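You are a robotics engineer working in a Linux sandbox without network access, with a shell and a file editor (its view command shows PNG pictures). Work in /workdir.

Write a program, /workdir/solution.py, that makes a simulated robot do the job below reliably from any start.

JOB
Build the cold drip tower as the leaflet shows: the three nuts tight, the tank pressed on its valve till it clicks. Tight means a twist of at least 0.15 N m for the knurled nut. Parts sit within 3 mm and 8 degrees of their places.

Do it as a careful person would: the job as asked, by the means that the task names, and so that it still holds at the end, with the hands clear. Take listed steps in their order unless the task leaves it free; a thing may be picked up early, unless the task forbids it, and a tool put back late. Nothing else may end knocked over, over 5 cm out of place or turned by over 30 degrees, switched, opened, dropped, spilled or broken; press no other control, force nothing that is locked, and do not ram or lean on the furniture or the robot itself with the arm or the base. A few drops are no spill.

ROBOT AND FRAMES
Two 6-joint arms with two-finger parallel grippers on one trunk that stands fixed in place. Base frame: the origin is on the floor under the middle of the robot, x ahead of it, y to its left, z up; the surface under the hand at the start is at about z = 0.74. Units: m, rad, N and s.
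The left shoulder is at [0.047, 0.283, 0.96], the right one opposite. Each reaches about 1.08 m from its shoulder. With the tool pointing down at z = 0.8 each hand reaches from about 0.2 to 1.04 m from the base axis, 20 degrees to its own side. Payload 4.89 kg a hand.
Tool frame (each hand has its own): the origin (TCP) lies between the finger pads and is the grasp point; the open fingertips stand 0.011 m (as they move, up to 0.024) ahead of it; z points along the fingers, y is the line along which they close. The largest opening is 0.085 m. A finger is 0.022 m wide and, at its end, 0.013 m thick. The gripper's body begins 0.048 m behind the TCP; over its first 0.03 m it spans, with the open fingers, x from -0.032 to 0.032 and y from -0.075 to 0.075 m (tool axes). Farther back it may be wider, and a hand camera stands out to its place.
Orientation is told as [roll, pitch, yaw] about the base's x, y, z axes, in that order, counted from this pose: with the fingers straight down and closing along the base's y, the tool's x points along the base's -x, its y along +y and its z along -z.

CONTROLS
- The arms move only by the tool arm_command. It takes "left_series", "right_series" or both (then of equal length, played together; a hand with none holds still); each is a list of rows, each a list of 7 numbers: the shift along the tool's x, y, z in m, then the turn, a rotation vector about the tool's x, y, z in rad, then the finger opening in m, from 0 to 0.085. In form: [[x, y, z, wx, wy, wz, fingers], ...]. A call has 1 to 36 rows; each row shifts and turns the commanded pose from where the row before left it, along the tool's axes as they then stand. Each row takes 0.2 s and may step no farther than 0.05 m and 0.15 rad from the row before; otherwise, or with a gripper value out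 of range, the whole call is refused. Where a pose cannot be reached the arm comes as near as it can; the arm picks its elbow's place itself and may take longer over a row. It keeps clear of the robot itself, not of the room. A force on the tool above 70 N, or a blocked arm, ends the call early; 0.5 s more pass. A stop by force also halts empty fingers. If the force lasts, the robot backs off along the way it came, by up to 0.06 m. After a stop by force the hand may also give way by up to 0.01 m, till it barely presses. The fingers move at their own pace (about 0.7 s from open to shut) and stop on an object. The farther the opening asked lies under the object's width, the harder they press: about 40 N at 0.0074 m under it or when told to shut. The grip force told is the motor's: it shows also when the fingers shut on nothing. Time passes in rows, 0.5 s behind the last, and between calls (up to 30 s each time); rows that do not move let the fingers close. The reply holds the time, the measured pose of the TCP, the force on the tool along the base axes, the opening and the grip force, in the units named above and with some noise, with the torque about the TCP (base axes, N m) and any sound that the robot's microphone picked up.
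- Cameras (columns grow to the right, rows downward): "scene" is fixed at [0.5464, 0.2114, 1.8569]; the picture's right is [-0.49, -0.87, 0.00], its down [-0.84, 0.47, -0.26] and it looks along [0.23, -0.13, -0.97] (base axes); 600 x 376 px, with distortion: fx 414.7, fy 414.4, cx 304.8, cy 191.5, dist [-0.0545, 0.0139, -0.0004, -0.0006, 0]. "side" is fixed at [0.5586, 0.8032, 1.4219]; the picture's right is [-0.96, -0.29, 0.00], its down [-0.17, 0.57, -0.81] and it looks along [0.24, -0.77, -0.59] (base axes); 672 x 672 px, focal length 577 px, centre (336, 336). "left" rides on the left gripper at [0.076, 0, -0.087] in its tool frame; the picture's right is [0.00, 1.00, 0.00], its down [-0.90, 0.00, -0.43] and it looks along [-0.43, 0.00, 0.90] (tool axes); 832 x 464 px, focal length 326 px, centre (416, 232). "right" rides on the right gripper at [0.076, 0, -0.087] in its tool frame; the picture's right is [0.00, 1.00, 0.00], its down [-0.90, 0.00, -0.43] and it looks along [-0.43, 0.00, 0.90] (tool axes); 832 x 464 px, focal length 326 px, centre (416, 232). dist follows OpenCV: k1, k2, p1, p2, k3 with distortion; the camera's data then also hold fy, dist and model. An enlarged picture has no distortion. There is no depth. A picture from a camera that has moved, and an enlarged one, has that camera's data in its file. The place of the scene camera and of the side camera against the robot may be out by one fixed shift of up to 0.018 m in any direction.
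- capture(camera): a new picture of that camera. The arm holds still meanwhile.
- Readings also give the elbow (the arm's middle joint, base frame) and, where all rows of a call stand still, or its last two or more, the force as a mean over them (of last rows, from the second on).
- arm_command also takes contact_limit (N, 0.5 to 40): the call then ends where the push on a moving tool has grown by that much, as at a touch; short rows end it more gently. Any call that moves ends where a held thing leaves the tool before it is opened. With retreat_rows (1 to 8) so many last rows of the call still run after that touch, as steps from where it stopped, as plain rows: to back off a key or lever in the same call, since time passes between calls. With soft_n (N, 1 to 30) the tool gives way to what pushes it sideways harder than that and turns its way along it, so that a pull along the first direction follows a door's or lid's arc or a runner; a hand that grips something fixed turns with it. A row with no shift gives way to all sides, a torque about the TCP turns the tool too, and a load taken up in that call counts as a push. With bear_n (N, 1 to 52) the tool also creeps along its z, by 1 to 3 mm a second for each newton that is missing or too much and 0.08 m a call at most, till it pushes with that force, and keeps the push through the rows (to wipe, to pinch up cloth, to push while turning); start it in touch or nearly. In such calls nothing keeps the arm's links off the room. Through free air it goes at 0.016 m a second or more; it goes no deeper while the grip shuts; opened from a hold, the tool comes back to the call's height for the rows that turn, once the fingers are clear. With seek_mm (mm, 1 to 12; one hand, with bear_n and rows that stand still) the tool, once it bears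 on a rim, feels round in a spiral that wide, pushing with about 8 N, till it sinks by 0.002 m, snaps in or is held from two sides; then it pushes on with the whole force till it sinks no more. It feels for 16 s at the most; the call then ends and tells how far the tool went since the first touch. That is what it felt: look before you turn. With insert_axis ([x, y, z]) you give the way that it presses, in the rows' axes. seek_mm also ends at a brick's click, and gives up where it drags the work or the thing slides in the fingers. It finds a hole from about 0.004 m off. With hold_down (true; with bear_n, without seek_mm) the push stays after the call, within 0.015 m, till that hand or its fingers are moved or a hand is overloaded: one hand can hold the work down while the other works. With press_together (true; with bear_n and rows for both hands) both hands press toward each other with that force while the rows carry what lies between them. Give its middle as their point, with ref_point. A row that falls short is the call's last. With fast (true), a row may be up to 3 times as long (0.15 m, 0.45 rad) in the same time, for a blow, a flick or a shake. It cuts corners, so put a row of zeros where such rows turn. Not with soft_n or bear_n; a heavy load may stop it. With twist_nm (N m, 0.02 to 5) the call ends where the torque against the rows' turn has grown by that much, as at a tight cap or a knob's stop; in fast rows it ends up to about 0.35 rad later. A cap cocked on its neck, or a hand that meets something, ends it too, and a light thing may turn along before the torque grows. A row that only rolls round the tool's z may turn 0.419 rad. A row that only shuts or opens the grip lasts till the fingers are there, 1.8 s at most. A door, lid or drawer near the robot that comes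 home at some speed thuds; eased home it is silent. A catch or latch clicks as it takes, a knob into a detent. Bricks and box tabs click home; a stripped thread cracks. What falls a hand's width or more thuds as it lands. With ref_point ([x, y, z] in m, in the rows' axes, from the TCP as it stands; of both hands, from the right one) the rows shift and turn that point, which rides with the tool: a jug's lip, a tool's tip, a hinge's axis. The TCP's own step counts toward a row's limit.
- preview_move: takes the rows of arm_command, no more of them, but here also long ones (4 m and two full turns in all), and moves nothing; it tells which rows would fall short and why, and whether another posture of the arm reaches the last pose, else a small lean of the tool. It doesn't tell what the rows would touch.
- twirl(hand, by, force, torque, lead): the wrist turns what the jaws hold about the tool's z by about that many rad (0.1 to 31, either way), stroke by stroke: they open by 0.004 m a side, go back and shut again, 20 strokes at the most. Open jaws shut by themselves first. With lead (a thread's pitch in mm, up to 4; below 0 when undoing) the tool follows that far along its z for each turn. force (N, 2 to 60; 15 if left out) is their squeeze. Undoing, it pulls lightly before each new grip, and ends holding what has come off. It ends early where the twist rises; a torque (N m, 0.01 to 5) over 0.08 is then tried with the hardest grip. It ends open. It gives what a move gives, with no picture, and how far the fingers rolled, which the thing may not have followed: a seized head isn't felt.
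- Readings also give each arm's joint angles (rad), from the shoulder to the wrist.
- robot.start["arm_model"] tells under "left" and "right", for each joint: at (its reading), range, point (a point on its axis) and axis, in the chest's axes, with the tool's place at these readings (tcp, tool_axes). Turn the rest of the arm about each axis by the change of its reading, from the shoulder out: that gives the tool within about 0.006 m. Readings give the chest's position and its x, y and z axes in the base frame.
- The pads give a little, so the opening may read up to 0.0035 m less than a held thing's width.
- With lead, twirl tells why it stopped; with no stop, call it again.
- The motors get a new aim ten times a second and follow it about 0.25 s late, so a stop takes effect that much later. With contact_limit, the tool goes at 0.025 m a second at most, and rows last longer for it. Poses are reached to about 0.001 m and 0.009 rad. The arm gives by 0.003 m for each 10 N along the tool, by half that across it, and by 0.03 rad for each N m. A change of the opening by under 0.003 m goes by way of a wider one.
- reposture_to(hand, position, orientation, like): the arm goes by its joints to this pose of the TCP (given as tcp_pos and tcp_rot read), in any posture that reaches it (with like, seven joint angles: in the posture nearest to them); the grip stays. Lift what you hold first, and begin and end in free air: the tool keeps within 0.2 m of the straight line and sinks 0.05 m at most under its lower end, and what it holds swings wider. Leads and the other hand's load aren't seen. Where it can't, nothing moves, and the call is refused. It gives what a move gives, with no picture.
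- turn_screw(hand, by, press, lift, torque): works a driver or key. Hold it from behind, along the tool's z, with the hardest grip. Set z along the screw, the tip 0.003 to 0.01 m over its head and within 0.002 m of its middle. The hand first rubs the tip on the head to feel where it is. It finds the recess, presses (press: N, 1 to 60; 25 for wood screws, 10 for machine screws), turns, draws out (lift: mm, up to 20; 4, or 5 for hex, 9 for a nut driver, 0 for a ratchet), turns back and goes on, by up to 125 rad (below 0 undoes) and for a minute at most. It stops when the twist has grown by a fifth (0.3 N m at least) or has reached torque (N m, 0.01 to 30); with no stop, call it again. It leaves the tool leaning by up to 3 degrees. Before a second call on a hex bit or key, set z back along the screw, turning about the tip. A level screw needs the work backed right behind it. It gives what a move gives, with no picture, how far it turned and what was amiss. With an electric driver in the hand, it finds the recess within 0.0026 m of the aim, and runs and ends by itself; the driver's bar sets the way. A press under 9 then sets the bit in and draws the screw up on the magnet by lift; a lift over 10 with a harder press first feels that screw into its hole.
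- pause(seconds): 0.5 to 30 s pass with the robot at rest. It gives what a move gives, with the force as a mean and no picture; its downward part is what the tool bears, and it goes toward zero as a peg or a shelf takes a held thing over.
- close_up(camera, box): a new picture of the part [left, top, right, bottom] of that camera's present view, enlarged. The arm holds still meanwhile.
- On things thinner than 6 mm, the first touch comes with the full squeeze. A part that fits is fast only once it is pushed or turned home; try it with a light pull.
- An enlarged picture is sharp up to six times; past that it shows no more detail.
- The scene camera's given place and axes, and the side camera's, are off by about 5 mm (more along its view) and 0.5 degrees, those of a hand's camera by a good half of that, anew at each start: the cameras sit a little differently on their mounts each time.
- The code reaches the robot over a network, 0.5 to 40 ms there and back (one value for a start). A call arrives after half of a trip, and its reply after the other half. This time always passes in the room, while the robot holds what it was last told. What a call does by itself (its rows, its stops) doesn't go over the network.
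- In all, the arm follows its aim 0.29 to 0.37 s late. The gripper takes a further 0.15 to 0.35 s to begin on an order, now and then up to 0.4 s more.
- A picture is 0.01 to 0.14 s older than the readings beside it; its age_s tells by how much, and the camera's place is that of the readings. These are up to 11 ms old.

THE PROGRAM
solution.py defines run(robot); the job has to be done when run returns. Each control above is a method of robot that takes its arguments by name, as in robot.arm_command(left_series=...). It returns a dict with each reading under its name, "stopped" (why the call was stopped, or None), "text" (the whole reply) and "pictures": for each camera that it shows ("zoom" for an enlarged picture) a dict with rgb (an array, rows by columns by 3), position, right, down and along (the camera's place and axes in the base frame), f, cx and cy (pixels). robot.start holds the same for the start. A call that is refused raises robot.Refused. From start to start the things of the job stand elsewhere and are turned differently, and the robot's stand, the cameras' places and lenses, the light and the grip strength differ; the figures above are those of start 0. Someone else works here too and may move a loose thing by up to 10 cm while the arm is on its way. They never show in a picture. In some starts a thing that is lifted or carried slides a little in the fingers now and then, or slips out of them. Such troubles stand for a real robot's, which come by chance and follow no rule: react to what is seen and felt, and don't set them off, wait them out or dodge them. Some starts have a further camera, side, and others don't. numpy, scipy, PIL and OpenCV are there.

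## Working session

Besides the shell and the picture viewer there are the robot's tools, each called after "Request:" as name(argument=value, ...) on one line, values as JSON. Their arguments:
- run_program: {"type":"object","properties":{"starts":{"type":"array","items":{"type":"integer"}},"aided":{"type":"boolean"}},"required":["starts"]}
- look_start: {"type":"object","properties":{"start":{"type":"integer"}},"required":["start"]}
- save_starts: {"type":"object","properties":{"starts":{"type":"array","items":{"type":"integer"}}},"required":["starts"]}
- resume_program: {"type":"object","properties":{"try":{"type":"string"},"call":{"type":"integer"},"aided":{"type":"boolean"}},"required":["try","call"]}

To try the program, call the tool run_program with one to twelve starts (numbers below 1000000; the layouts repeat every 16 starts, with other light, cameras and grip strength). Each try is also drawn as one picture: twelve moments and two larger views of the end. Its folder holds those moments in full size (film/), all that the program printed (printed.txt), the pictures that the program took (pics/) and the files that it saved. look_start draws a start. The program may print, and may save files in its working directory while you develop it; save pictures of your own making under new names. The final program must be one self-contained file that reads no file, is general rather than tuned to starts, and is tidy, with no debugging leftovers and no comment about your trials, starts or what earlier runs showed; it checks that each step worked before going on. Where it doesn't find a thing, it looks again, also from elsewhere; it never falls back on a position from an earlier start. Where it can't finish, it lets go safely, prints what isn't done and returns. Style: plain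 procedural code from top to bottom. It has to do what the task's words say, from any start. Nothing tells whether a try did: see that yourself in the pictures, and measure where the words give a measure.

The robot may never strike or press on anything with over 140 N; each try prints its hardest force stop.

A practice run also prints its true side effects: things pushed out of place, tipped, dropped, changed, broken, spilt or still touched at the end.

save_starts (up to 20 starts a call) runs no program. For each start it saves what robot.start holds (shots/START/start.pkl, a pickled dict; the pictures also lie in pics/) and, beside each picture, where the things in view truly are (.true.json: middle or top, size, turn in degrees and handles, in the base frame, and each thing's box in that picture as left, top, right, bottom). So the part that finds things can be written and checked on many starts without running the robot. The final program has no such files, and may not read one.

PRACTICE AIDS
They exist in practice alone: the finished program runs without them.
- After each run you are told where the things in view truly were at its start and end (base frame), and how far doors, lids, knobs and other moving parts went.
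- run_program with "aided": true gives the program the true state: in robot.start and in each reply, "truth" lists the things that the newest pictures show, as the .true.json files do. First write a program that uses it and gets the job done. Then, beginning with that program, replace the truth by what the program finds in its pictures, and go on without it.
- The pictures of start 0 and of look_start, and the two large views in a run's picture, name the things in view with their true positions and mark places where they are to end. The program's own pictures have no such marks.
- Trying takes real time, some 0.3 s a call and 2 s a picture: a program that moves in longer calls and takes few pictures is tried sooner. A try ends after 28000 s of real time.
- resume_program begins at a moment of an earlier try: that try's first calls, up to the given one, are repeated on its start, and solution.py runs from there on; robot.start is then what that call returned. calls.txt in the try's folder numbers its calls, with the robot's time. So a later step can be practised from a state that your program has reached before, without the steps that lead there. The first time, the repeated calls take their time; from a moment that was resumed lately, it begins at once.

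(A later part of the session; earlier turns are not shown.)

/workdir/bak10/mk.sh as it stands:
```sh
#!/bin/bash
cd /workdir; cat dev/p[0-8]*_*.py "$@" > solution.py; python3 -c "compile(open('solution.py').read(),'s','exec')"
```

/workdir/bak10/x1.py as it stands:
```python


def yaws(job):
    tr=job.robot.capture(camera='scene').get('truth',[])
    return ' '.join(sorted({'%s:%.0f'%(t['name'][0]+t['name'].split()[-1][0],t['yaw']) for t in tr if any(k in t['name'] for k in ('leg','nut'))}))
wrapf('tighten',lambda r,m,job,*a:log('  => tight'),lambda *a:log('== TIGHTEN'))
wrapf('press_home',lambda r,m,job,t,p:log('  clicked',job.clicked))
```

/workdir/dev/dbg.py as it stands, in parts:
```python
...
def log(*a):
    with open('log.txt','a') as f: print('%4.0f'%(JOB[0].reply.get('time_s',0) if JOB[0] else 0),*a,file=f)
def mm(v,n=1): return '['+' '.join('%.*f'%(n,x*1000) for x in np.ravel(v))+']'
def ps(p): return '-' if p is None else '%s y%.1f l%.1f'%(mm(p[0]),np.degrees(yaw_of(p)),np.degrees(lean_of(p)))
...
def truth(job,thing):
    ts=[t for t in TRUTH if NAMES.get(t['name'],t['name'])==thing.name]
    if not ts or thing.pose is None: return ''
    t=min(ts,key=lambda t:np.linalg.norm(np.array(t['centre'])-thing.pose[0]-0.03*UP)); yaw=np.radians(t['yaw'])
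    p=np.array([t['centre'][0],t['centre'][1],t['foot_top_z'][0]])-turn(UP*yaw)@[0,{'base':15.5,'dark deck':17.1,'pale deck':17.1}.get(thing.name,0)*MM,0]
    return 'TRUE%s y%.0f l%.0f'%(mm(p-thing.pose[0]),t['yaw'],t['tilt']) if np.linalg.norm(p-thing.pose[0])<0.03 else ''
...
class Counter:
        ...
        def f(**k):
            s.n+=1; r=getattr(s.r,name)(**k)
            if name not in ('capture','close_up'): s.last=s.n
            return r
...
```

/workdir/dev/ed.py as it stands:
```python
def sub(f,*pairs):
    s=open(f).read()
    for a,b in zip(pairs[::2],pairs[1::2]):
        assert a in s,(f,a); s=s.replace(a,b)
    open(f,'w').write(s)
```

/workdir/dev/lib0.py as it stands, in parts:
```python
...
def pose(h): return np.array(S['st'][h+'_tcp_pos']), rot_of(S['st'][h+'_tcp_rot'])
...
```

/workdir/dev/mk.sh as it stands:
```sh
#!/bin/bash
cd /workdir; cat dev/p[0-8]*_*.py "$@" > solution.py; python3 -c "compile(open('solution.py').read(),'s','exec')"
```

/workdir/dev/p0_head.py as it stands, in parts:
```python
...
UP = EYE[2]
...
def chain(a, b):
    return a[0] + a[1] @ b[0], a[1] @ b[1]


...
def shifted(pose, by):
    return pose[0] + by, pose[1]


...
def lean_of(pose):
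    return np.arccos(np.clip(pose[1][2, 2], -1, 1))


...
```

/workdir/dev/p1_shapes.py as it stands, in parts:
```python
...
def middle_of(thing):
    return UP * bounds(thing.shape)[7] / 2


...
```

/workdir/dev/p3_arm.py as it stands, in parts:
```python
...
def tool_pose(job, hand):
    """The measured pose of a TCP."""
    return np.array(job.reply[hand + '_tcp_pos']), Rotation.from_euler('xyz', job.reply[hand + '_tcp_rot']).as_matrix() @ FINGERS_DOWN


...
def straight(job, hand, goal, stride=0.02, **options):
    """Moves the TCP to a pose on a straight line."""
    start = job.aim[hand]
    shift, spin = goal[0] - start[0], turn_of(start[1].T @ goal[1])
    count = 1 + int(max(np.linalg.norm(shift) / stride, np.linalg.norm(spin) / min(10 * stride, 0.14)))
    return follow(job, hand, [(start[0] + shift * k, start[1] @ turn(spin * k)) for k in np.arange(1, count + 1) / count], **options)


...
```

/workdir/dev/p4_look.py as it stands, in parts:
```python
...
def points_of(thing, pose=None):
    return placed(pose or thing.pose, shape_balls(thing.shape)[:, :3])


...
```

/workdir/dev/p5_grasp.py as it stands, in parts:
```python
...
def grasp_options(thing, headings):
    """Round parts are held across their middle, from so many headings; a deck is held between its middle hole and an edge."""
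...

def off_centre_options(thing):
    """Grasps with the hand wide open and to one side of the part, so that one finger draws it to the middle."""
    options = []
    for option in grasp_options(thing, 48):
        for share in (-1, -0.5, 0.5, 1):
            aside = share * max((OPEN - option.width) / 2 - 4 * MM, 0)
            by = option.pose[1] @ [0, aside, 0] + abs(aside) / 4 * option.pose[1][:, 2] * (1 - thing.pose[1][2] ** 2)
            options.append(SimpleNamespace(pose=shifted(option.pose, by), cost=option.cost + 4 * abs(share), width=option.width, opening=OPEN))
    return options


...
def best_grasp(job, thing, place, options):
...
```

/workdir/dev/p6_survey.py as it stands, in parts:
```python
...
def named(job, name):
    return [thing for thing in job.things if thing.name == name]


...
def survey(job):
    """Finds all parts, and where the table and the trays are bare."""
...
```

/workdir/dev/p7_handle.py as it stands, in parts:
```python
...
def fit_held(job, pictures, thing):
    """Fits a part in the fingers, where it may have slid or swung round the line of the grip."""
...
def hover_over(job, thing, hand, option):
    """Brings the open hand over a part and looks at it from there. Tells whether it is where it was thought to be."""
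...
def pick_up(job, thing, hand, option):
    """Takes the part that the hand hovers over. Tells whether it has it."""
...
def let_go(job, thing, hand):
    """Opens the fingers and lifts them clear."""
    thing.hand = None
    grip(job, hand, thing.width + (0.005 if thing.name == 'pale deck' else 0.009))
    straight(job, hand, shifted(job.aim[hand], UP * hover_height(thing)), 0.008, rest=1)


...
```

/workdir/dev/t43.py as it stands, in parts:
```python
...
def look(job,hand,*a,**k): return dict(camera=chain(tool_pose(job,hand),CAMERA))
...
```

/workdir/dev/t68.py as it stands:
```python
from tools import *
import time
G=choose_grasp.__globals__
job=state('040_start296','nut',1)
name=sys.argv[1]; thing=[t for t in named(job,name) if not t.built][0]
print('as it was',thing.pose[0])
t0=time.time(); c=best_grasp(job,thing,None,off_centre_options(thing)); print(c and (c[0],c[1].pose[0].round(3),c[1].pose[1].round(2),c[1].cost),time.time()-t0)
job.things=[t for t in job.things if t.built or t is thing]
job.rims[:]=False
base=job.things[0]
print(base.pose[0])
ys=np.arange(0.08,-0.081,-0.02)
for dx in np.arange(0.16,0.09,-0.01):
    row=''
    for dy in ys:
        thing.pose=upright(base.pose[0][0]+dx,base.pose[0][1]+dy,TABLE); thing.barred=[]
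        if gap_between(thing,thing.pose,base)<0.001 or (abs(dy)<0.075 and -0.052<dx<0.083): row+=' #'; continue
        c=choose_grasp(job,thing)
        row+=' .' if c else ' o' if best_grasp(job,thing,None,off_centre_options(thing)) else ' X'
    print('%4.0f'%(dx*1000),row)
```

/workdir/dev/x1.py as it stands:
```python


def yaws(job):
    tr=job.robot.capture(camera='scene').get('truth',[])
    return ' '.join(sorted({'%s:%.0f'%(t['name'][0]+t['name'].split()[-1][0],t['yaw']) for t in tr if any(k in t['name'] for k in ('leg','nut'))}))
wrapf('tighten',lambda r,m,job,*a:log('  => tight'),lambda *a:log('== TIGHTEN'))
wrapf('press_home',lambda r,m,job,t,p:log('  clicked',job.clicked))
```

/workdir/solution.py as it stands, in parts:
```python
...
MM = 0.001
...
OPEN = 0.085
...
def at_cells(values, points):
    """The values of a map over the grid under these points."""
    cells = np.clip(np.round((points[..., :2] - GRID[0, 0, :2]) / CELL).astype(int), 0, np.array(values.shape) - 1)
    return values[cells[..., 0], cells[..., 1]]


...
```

```bash
cd /workdir/dev; cat > rs4.py <<'E'


def build(job):
    survey(job)
    for thing,tilt in ((named(job,'nut')[0],50),(named(job,'nut')[1],30),(named(job,'lid')[0],46)):
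        options=[o for o in off_centre_options(thing) if o.cost>4 and abs(np.degrees(lean_of((0,-(thing.pose[1]@o.pose[1]))))-tilt)<1]
        choice=best_grasp(job,thing,None,options)
        if choice and hover_over(job, thing, *choice) and pick_up(job, thing, *choice):
            thing.grasp[0][1] = -thing.grasp[1][1] @ middle_of(thing)
            hand=thing.hand; thing.pose=chain(tool_pose(job,hand),thing.grasp)
            p=look(job,hand,points_of(thing)); log('held',truth(job,thing)); f=fit_held(job,[p],thing); log('fit',f.quality,mm(f.pose[0]-thing.pose[0]),ps(f.pose))
            straight(job, hand, shifted(job.aim[hand], -UP * 0.04), 0.004, contact_limit=3); let_go(job,thing,hand)
E
cd ..; dev/mk.sh dev/dbg.py dev/x1.py dev/rs4.py
```

```text
(no output)
```

Request:
run_program(starts=[296], aided=true)

```text
start 296: the program ran to its end; ended at 131 s after 57 calls; force stops 0; side effects: none; picture: runs/043_start296/film.png
truly, at the start (base frame, m): tower base middle [0.811, 0.115, 0.757], turned -90.0 degrees; dark leg middle [0.928, -0.085, 0.807], turned -90.0 degrees; pale leg middle [0.866, -0.085, 0.798], turned -90.0 degrees; dark leg middle [0.928, -0.165, 0.807], turned -90.0 degrees; pale leg middle [0.866, -0.165, 0.798], turned -90.0 degrees; dark leg middle [0.928, -0.245, 0.807], turned -90.0 degrees; pale leg middle [0.866, -0.245, 0.798], turned -90.0 degrees; dark deck middle [0.875, 0.43, 0.766], turned -90.0 degrees; pale deck middle [0.725, 0.43, 0.766], turned -90.0 degrees; coffee carafe middle [0.953, -0.363, 0.778], turned -92.0 degrees; filter cup middle [0.752, -0.068, 0.778], turned 1.0 degrees; filter sieve middle [0.737, 0.002, 0.767], turned 152.0 degrees; shower plate middle [0.676, 0.207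, 0.751], turned 60.0 degrees; drip valve middle [0.799, -0.002, 0.761], turned -147.0 degrees; tank lid middle [0.813, -0.331, 0.751], turned -79.0 degrees; knurled nut middle [0.928, 0.203, 0.748], turned 20.0 degrees
truly, at the end (base frame, m): tower base middle [0.811, 0.115, 0.757], turned -90.0 degrees; dark leg middle [0.928, -0.061, 0.807], turned -89.0 degrees; pale leg middle [0.866, -0.062, 0.798], turned -89.0 degrees; dark leg middle [0.929, -0.141, 0.807], turned -89.0 degrees; pale leg middle [0.867, -0.141, 0.798], turned -89.0 degrees; dark leg middle [0.93, -0.221, 0.807], turned -89.0 degrees; pale leg middle [0.868, -0.221, 0.798], turned -89.0 degrees; dark deck middle [0.877, 0.421, 0.766], turned -91.0 degrees; pale deck middle [0.727, 0.424, 0.766], turned -91.0 degrees; coffee carafe middle [0.953, -0.363, 0.778], turned -92.0 degrees; filter cup middle [0.752, -0.046, 0.778], turned 2.0 degrees; filter sieve middle [0.737, 0.006, 0.767], turned 152.0 degrees; shower plate middle [0.676, 0.207, 0.751], turned 60.0 degrees; drip valve middle [0.799, -0.002, 0.761], turned -147.0 degrees; tank lid middle [0.817, -0.301, 0.751], turned -81.0 degrees; knurled nut middle [0.951, 0.214, 0.748], turned 18.0 degrees
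```

```bash
cd /workdir; cat runs/043_start296/log.txt | cut -c1-220
```

```text
  27 SURVEY b89 d89 p98 d91 d92 d90 p93 p94 p93 c82 c82 t84 l92 v84 n83 n79 n86 p90 s85 b93 d91 p98 d93 d92 d93 p96 p96 p96 c86 c84 t87 l93 v88 n87 n87 n85 p91 s89 cpu 37 [-1.9 -0.5 7.1 -0.7 1.5 0.6] [0.2 -2.5 -0.8 -1.7 
  64   hover True n85 n88 d [-1.6 -0.2 -0.1] l0.1 TRUE[1.0 -0.2 2.2] y20 l0
  77   pick True left tilt 50 w24  gap 0.0234 18.5
  77 held TRUE[2.0 -4.1 2.9] y18 l0
  77 fit 1.0 [2.6 -4.9 -1.9] [952.6 212.2 771.2] y0.2 l4.9
  89   hover True H100 n81 n86 d [-0.1 -1.0 0.6] l0.2 
 105   pick False left tilt 30 w24  gap 0.085 0.0
 111   hover True l83 l83 d [0.5 0.6 0.5] l0.1 TRUE[0.2 0.9 0.7] y-79 l0
 122   pick True right tilt 46 w14  gap 0.0137 20.2
 122 held TRUE[5.7 0.2 1.1] y-80 l0
 122 fit 0.8333333333333334 [4.7 -0.1 1.0] [817.0 -301.2 773.9] y0.1 l0.0
 131 END cpu 39
```

View /workdir/runs/043_start296/film.png

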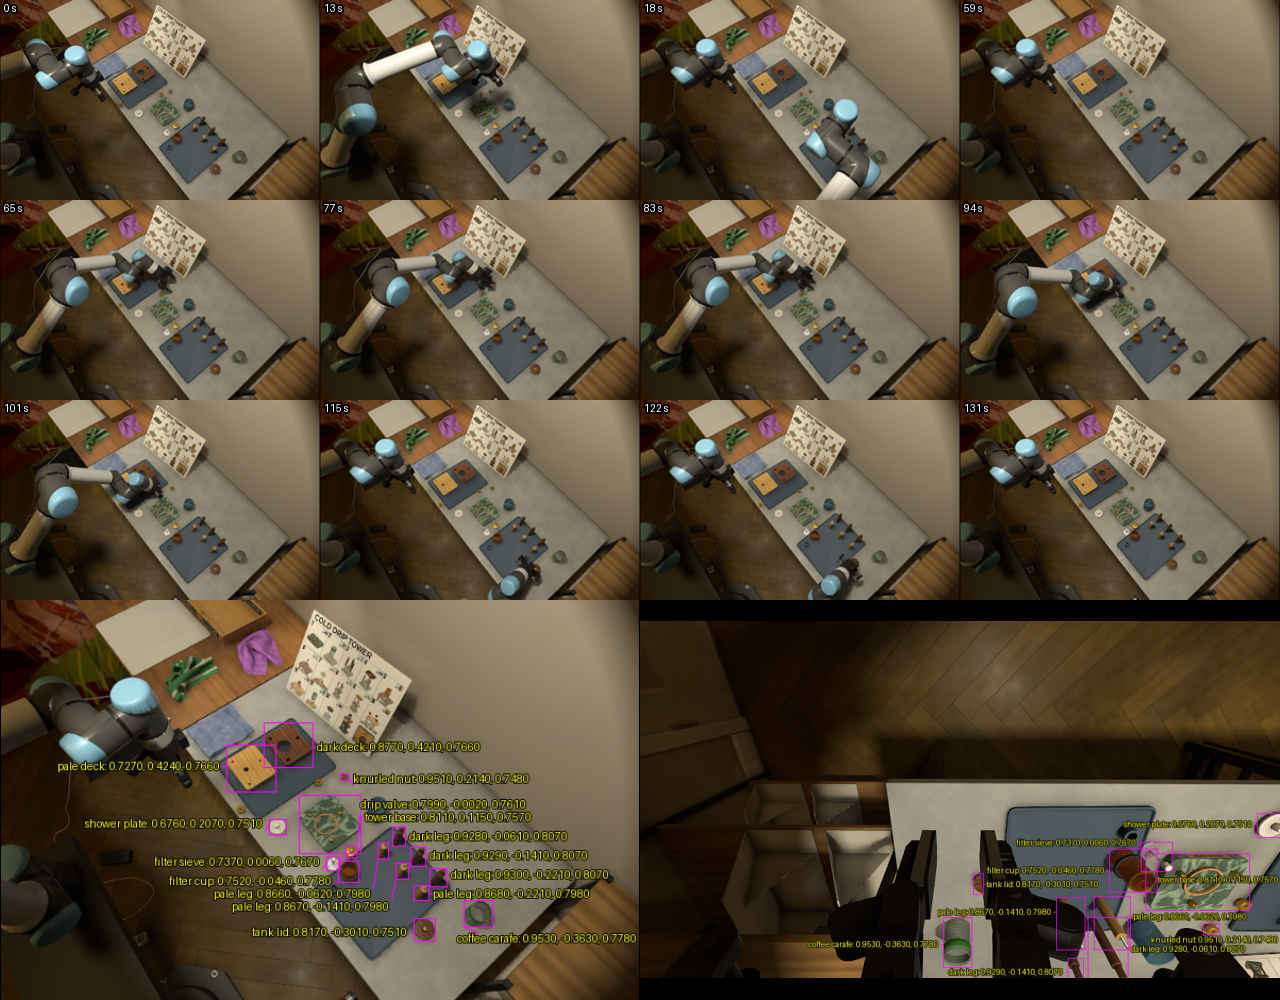

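```bash
cd /workdir/dev; python3 - <<'E'
from ed import sub
sub('p5_grasp.py',
'''def off_centre_options(thing):
    """Grasps with the hand wide open and to one side of the part, so that one finger draws it to the middle."""
    options = []
    for option in grasp_options(thing, 48):
        for share in (-1, -0.5, 0.5, 1):
            aside = share * max((OPEN - option.width) / 2 - 4 * MM, 0)
            by = option.pose[1] @ [0, aside, 0] + abs(aside) / 4 * option.pose[1][:, 2] * (1 - thing.pose[1][2] ** 2)
            options.append(SimpleNamespace(pose=shifted(option.pose, by), cost=option.cost + 4 * abs(share), width=option.width, opening=OPEN))
    return options
''',
'''def off_centre_options(job, thing):
    """Grasps with the hand wide open and to one side of the part, so that one finger draws it to the middle, best not against a rim."""
    options, points = [], points_of(thing)
    for option in grasp_options(thing, 48):
        for share in (-1, -0.5, 0.5, 1):
            aside = share * max((OPEN - option.width) / 2 - 4 * MM, 0)
            drawn = thing.pose[1] @ option.pose[1] @ [0, aside, abs(aside) / 4] * [1, 1, 0]
            cost = option.cost + 4 * abs(share) + 20 * at_cells(job.rims, points + drawn).mean()
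            options.append(SimpleNamespace(pose=shifted(option.pose, drawn @ thing.pose[1]), cost=cost, width=option.width, opening=OPEN))
    return options
''')
sub('p8_steps.py','off_centre_options(thing)','off_centre_options(job, thing)')
E
sed -i 's/off_centre_options(thing)/off_centre_options(job,thing)/g' t68.py; python3 t68.py nut | tail -12
cd ..; dev/mk.sh dev/dbg.py dev/x1.py; python3 dev/t17.py 7 /workdir/runs/029_start176/survey.pkl | tail -5;  dev/mk.sh; awk 'length>150{print FILENAME": "FNR": "length}' solution.py; python3 -m pyflakes solution.py 2>&1 | head; grep -n "#" solution.py | cut -c1-170; wc solution.py; cat dev/p2_fit.py
```

```text
('left', array([-0.012,  0.006,  0.028]), array([[ 0.25,  0.97, -0.07],
       [ 0.93, -0.26, -0.25],
       [-0.26,  0.  , -0.97]]), np.float64(2.2617993877991496)) 1.6078250408172607
[0.77148347 0.13731245 0.73880565]
 160  . . . . . . . . .
 150  . . . . . . . . .
 140  . . . . . . . . .
 130  . . . . . . . . .
 120  . . . . . . . . .
 110  . . . . . o o o .
 100  . o o X X X X o o
  90  . # # # # X # # o
The nut is in place.
The valve is in place.
The tank was pressed down, but no click was heard.
The tank is in place.
The lid is in place.
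python3.13: No module named pyflakes
19:# ---------------------------------------------------------------- poses: (position, rotation matrix)
70:# ---------------------------------------------------------------- the parts, as stacks of prisms (sizes in mm)
193:# ---------------------------------------------------------------- fitting a shape to the edges in pictures
355:# ---------------------------------------------------------------- reach and clearance
563:# ---------------------------------------------------------------- moving the arms
659:# ---------------------------------------------------------------- taking pictures
739:# ---------------------------------------------------------------- finding the parts
741:# the prisms of a part that show its colour, and that colour against the table's: log red/green, log blue/green, log brightness
757:# the leans in which a part that has fallen over comes to rest
761:PLAIN, SURE, SEEN = 0.8, 0.68, 0.55  # the quality that a fit needs: from afar, from close by, and where the part is expected
907:# ---------------------------------------------------------------- choosing how to hold a part
909:# the width between the fingers (for a deck: where the inner finger bears), the height of the pads' lowest corner,
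910:# and the tilts of the tool that suit the part
927:# for a part that has fallen over: the width between the fingers, where on its axis they close, and the hand's heading against that axis
1001:    if thing.name == 'base':  # it is heavy, and hangs steadiest when the fingers close across it at a slant
1079:# ---------------------------------------------------------------- surveying the table
1081:# where each hand takes its wide pictures: x, y, heading, tilt
1269:# ---------------------------------------------------------------- places, and measuring a part against its place
1380:                found.pose = centred(other, floor)[0], found.pose[1]  # what the views leave open stays as it should be
1392:# ---------------------------------------------------------------- picking up and putting in
1417:    thing.pose = shifted(found.pose, ray * (ray @ back) / 2 * (np.linalg.norm(back) < 5 * MM))  # one view says little about depth
1564:# ---------------------------------------------------------------- making fast
1628:# ---------------------------------------------------------------- making room
1747:# ---------------------------------------------------------------- the steps of the leaflet
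 1804 11968 91747 solution.py
# ---------------------------------------------------------------- fitting a shape to the edges in pictures

PROFILE = np.linspace(-1, 1, 61)


def on_mount(pose, error):
    """A camera's pose, corrected for how it sits on its mount."""
    return chain(pose, (error[:3], turn(error[3:])))


def project(picture, points):
    local = placed(inverse(picture['camera']), points)
    pixels = local[..., :2] / np.maximum(local[..., 2:], 1e-3) * picture['f'] + [picture['cx'] - 0.5, picture['cy'] - 0.5]
    return pixels.astype(np.float32)


def in_view(picture, points, blockers):
    height, width = picture['image'].shape[:2]
    pixels = project(picture, points)
    seen = ((pixels > 4) & (pixels < [width - 5, height - 5])).all(1)
    for shape, pose in blockers:
        if seen.any():
            seen[seen] = ~hidden(points[seen], picture['camera'][0], shape, pose)
    return seen


def sample(image, pixels):
    return cv2.remap(image, pixels[..., 0], pixels[..., 1], cv2.INTER_LINEAR, borderMode=cv2.BORDER_REPLICATE)


def visible_edges(picture, shape, pose, others):
    """The shape's edge points that this picture shows, with their tangents, in the shape's frame."""
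    eye = picture['camera'][0]
    points, tangents = model_edges(shape, placed(inverse(pose), eye))
    seen = in_view(picture, placed(pose, points), [(shape, pose)] + list(others) + picture['hands'])
    seen &= np.linalg.norm(np.cross(unit(placed(pose, points) - eye), tangents @ pose[1].T), axis=1) > 0.2
    return points[seen], tangents[seen]


def edge_profiles(picture, edges, pose, span):
    """For each edge point: its place, its normal across the view, and the edge strength along that normal."""
    points, tangents = placed(pose, edges[0]), edges[1] @ pose[1].T
    rays = points - picture['camera'][0]
    normals = unit(np.cross(rays, tangents))
    pixel = np.linalg.norm(rays, axis=1).mean() / picture['f']
    centre = project(picture, points)
    across = (project(picture, points + normals * MM) - centre)[:, None] / MM
    along = unit(project(picture, points + tangents * MM) - centre)[:, None]
    line = centre[:, None] + across * (PROFILE * span).astype(np.float32)[:, None]
    half = across * np.float32(max(0.8 * pixel, span / 40))
    stride = np.float32(np.clip(0.5 * MM / pixel, 0.8, 2))
    one, two = (sum(sample(picture['image'], line + sign * half + along * (k * stride)) for k in (-1, 0, 1)) / 3 + 10
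                for sign in (1, -1))
    change = (one - two) / ndimage.uniform_filter1d(one + two, 1 + 2 * int(200 * pixel / span), axis=1)
    grey = change.mean(2)
    strength = np.sqrt(grey ** 2 + 4 * ((change - grey[..., None]) ** 2).sum(2))
    return points, normals, strength / (strength + 0.06)


def edge_offsets(strength, span, width):
    """The offset of the best edge near each model point, and how much it counts."""
    peak = (strength[:, 1:-1] >= strength[:, :-2]) & (strength[:, 1:-1] > strength[:, 2:])
    worth = peak * np.maximum(strength[:, 1:-1] - 0.2, 0) * np.exp(-0.5 * (PROFILE[1:-1] * span / width) ** 2)
    best, rows = worth.argmax(1) + 1, np.arange(len(strength))
    before, at, after = (strength[rows, best + k] for k in (-1, 0, 1))
    part = np.clip(0.5 * (before - after) / np.minimum(before - 2 * at + after, -1e-6), -1, 1)
    return (PROFILE[best] + part * (PROFILE[1] - PROFILE[0])) * span, worth.max(1)


def pixel_size(picture, point):
    return np.linalg.norm(point - picture['camera'][0]) / picture['f']


def fit(pictures, shape, pose, spread, others=(), axes=EYE, pivot=None):
    """Moves a shape onto its edges in the pictures.

    spread gives how far it may be off: three shifts and three turns along the given axes, the turns about the pivot.
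    The result holds the pose, the share of the edge points that found an edge (quality), and the edges found (marks).
    """
    random = np.random.default_rng(0)
    pivot = pose[0] if pivot is None else pivot
    spread = np.asarray(spread, float)
    basis = (np.kron(np.eye(2), axes) * spread)[:, spread > 0]
    state = np.zeros(basis.shape[1])

    def moved():
        step = basis @ state
        return pivot + step[:3] + turn(step[3:]) @ (pose[0] - pivot), turn(step[3:]) @ pose[1]

    def measure(span):
        parts = [edge_profiles(picture, edges, moved(), span) for picture, edges in views]
        points, normals, strength = (np.concatenate(column) for column in zip(*parts))
        return points, normals, np.hstack([normals, np.cross(points - pivot - basis[:3] @ state, normals)]) @ basis, strength

    def find_views():
        found = [(picture, visible_edges(picture, shape, moved(), others)) for picture in pictures]
        return [view for view in found if len(view[1][0]) > 8]

    views = find_views()
    if not views:
        return SimpleNamespace(pose=pose, quality=0.0, marks=[])
    fine = max(1.5 * np.mean([pixel_size(picture, pose[0]) for picture, _ in views]), 0.3 * MM)
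    doubt, scale = np.percentile(np.linalg.norm(measure(fine)[2], axis=1), 90), 1.0
    while doubt * scale > 0.7 * fine:
        span = 2.5 * doubt * scale + 2 * fine
        _, _, slopes, strength = measure(span)
        strength = strength - ndimage.uniform_filter1d(strength, 21, axis=1)
        rows = np.arange(0, len(slopes), 1 + len(slopes) // 500)[:, None]
        slopes = (slopes[rows[:, 0]] * 30 / span).astype(np.float32)
        trials = random.normal(size=(500 * min(len(state) - 1, 3) + 300, len(state))) * scale
        trials[0] = 0
        for blur in (2.5, 1.8, 1.2, 0.8):
            smooth = ndimage.gaussian_filter1d(strength, blur, axis=1)
            index = np.clip((slopes @ trials.T.astype(np.float32) + 30.5).astype(np.int32), 0, 60)
            score = smooth[rows, index].mean(0) - 0.002 * ((state + trials) ** 2).sum(1)
            elite = trials[np.argsort(-score)[:20]]
            trials = np.vstack([elite, np.repeat(elite, 15, 0) + random.normal(size=(300, len(state))) * scale * blur / 10])
        state = state + elite[0]
        scale *= 0.35
    views = find_views() or views
    for width in (1.5 * fine, fine, 0.7 * fine, 0.7 * fine):
        points, normals, slopes, strength = measure(3 * fine)
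        offsets, weights = edge_offsets(strength, 3 * fine, width)
        weighted = slopes.T * weights / fine ** 2
        state = state + np.linalg.solve(weighted @ slopes + np.eye(len(state)), weighted @ offsets - state)
    marks, first = [], 0
    for picture, (own_points, tangents) in views:
        part, camera = slice(first, first + len(tangents)), inverse(picture['camera'])
        planes = unit(np.cross(placed(camera, points[part] + normals[part] * offsets[part, None]), tangents @ (camera[1] @ moved()[1]).T))
        marks.append((picture, own_points, planes, weights[part]))
        first += len(tangents)
    return SimpleNamespace(pose=moved(), quality=((weights > 0.05) & (np.abs(offsets) < 0.7 * fine)).mean(), marks=marks)


def adjust(fits, spreads, mount_spread):
    """Makes the fits of several things agree in all pictures, by small moves of the things and of both cameras' mounts.

    The fits get their new poses. Returns each mount's correction.
    """
    spread = np.concatenate([mount_spread, mount_spread] + list(spreads)) + 1e-7
    state = np.zeros(len(spread))
    for loose in (30, 10, 4, 2, 1, 1):
        matrix, vector = np.diag(spread ** -2.0), -state / spread ** 2
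        for k, found in enumerate(fits):
            step = state[12 + 6 * k:18 + 6 * k]
            for picture, own_points, planes, weights in found.marks:
                first = 6 * (picture['hand'] == 'right')
                camera = on_mount(picture['camera'], state[first:first + 6])
                arms = own_points @ (turn(step[3:]) @ found.pose[1]).T
                local, normals = placed(inverse(camera), arms + found.pose[0] + step[:3]), planes @ camera[1].T
                slopes = np.hstack([-planes, -np.cross(local, planes), normals, np.cross(arms, normals)])
                errors, pixel = (local * planes).sum(1), pixel_size(picture, found.pose[0])
                trust = weights / (1 + (errors / (loose * pixel)) ** 2) / (1 + weights.sum() / 30) / (pixel ** 2 / 4 + (0.15 * MM) ** 2)
                index = np.r_[first:first + 6, 12 + 6 * k:18 + 6 * k]
                matrix[np.ix_(index, index)] += slopes.T * trust @ slopes
                vector[index] -= slopes.T @ (trust * errors)
        state += np.linalg.solve(matrix, vector)
    for found, step in zip(fits, state[12:].reshape(-1, 6)):
        found.pose = found.pose[0] + step[:3], turn(step[3:]) @ found.pose[1]
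    return {'left': state[:6], 'right': state[6:12]}
```

```bash
cd /workdir; cp solution.py dev/final1.txt; md5sum solution.py
```

```text
2ea98c75f8cc9b60a4de9729286cb46b  solution.py
```

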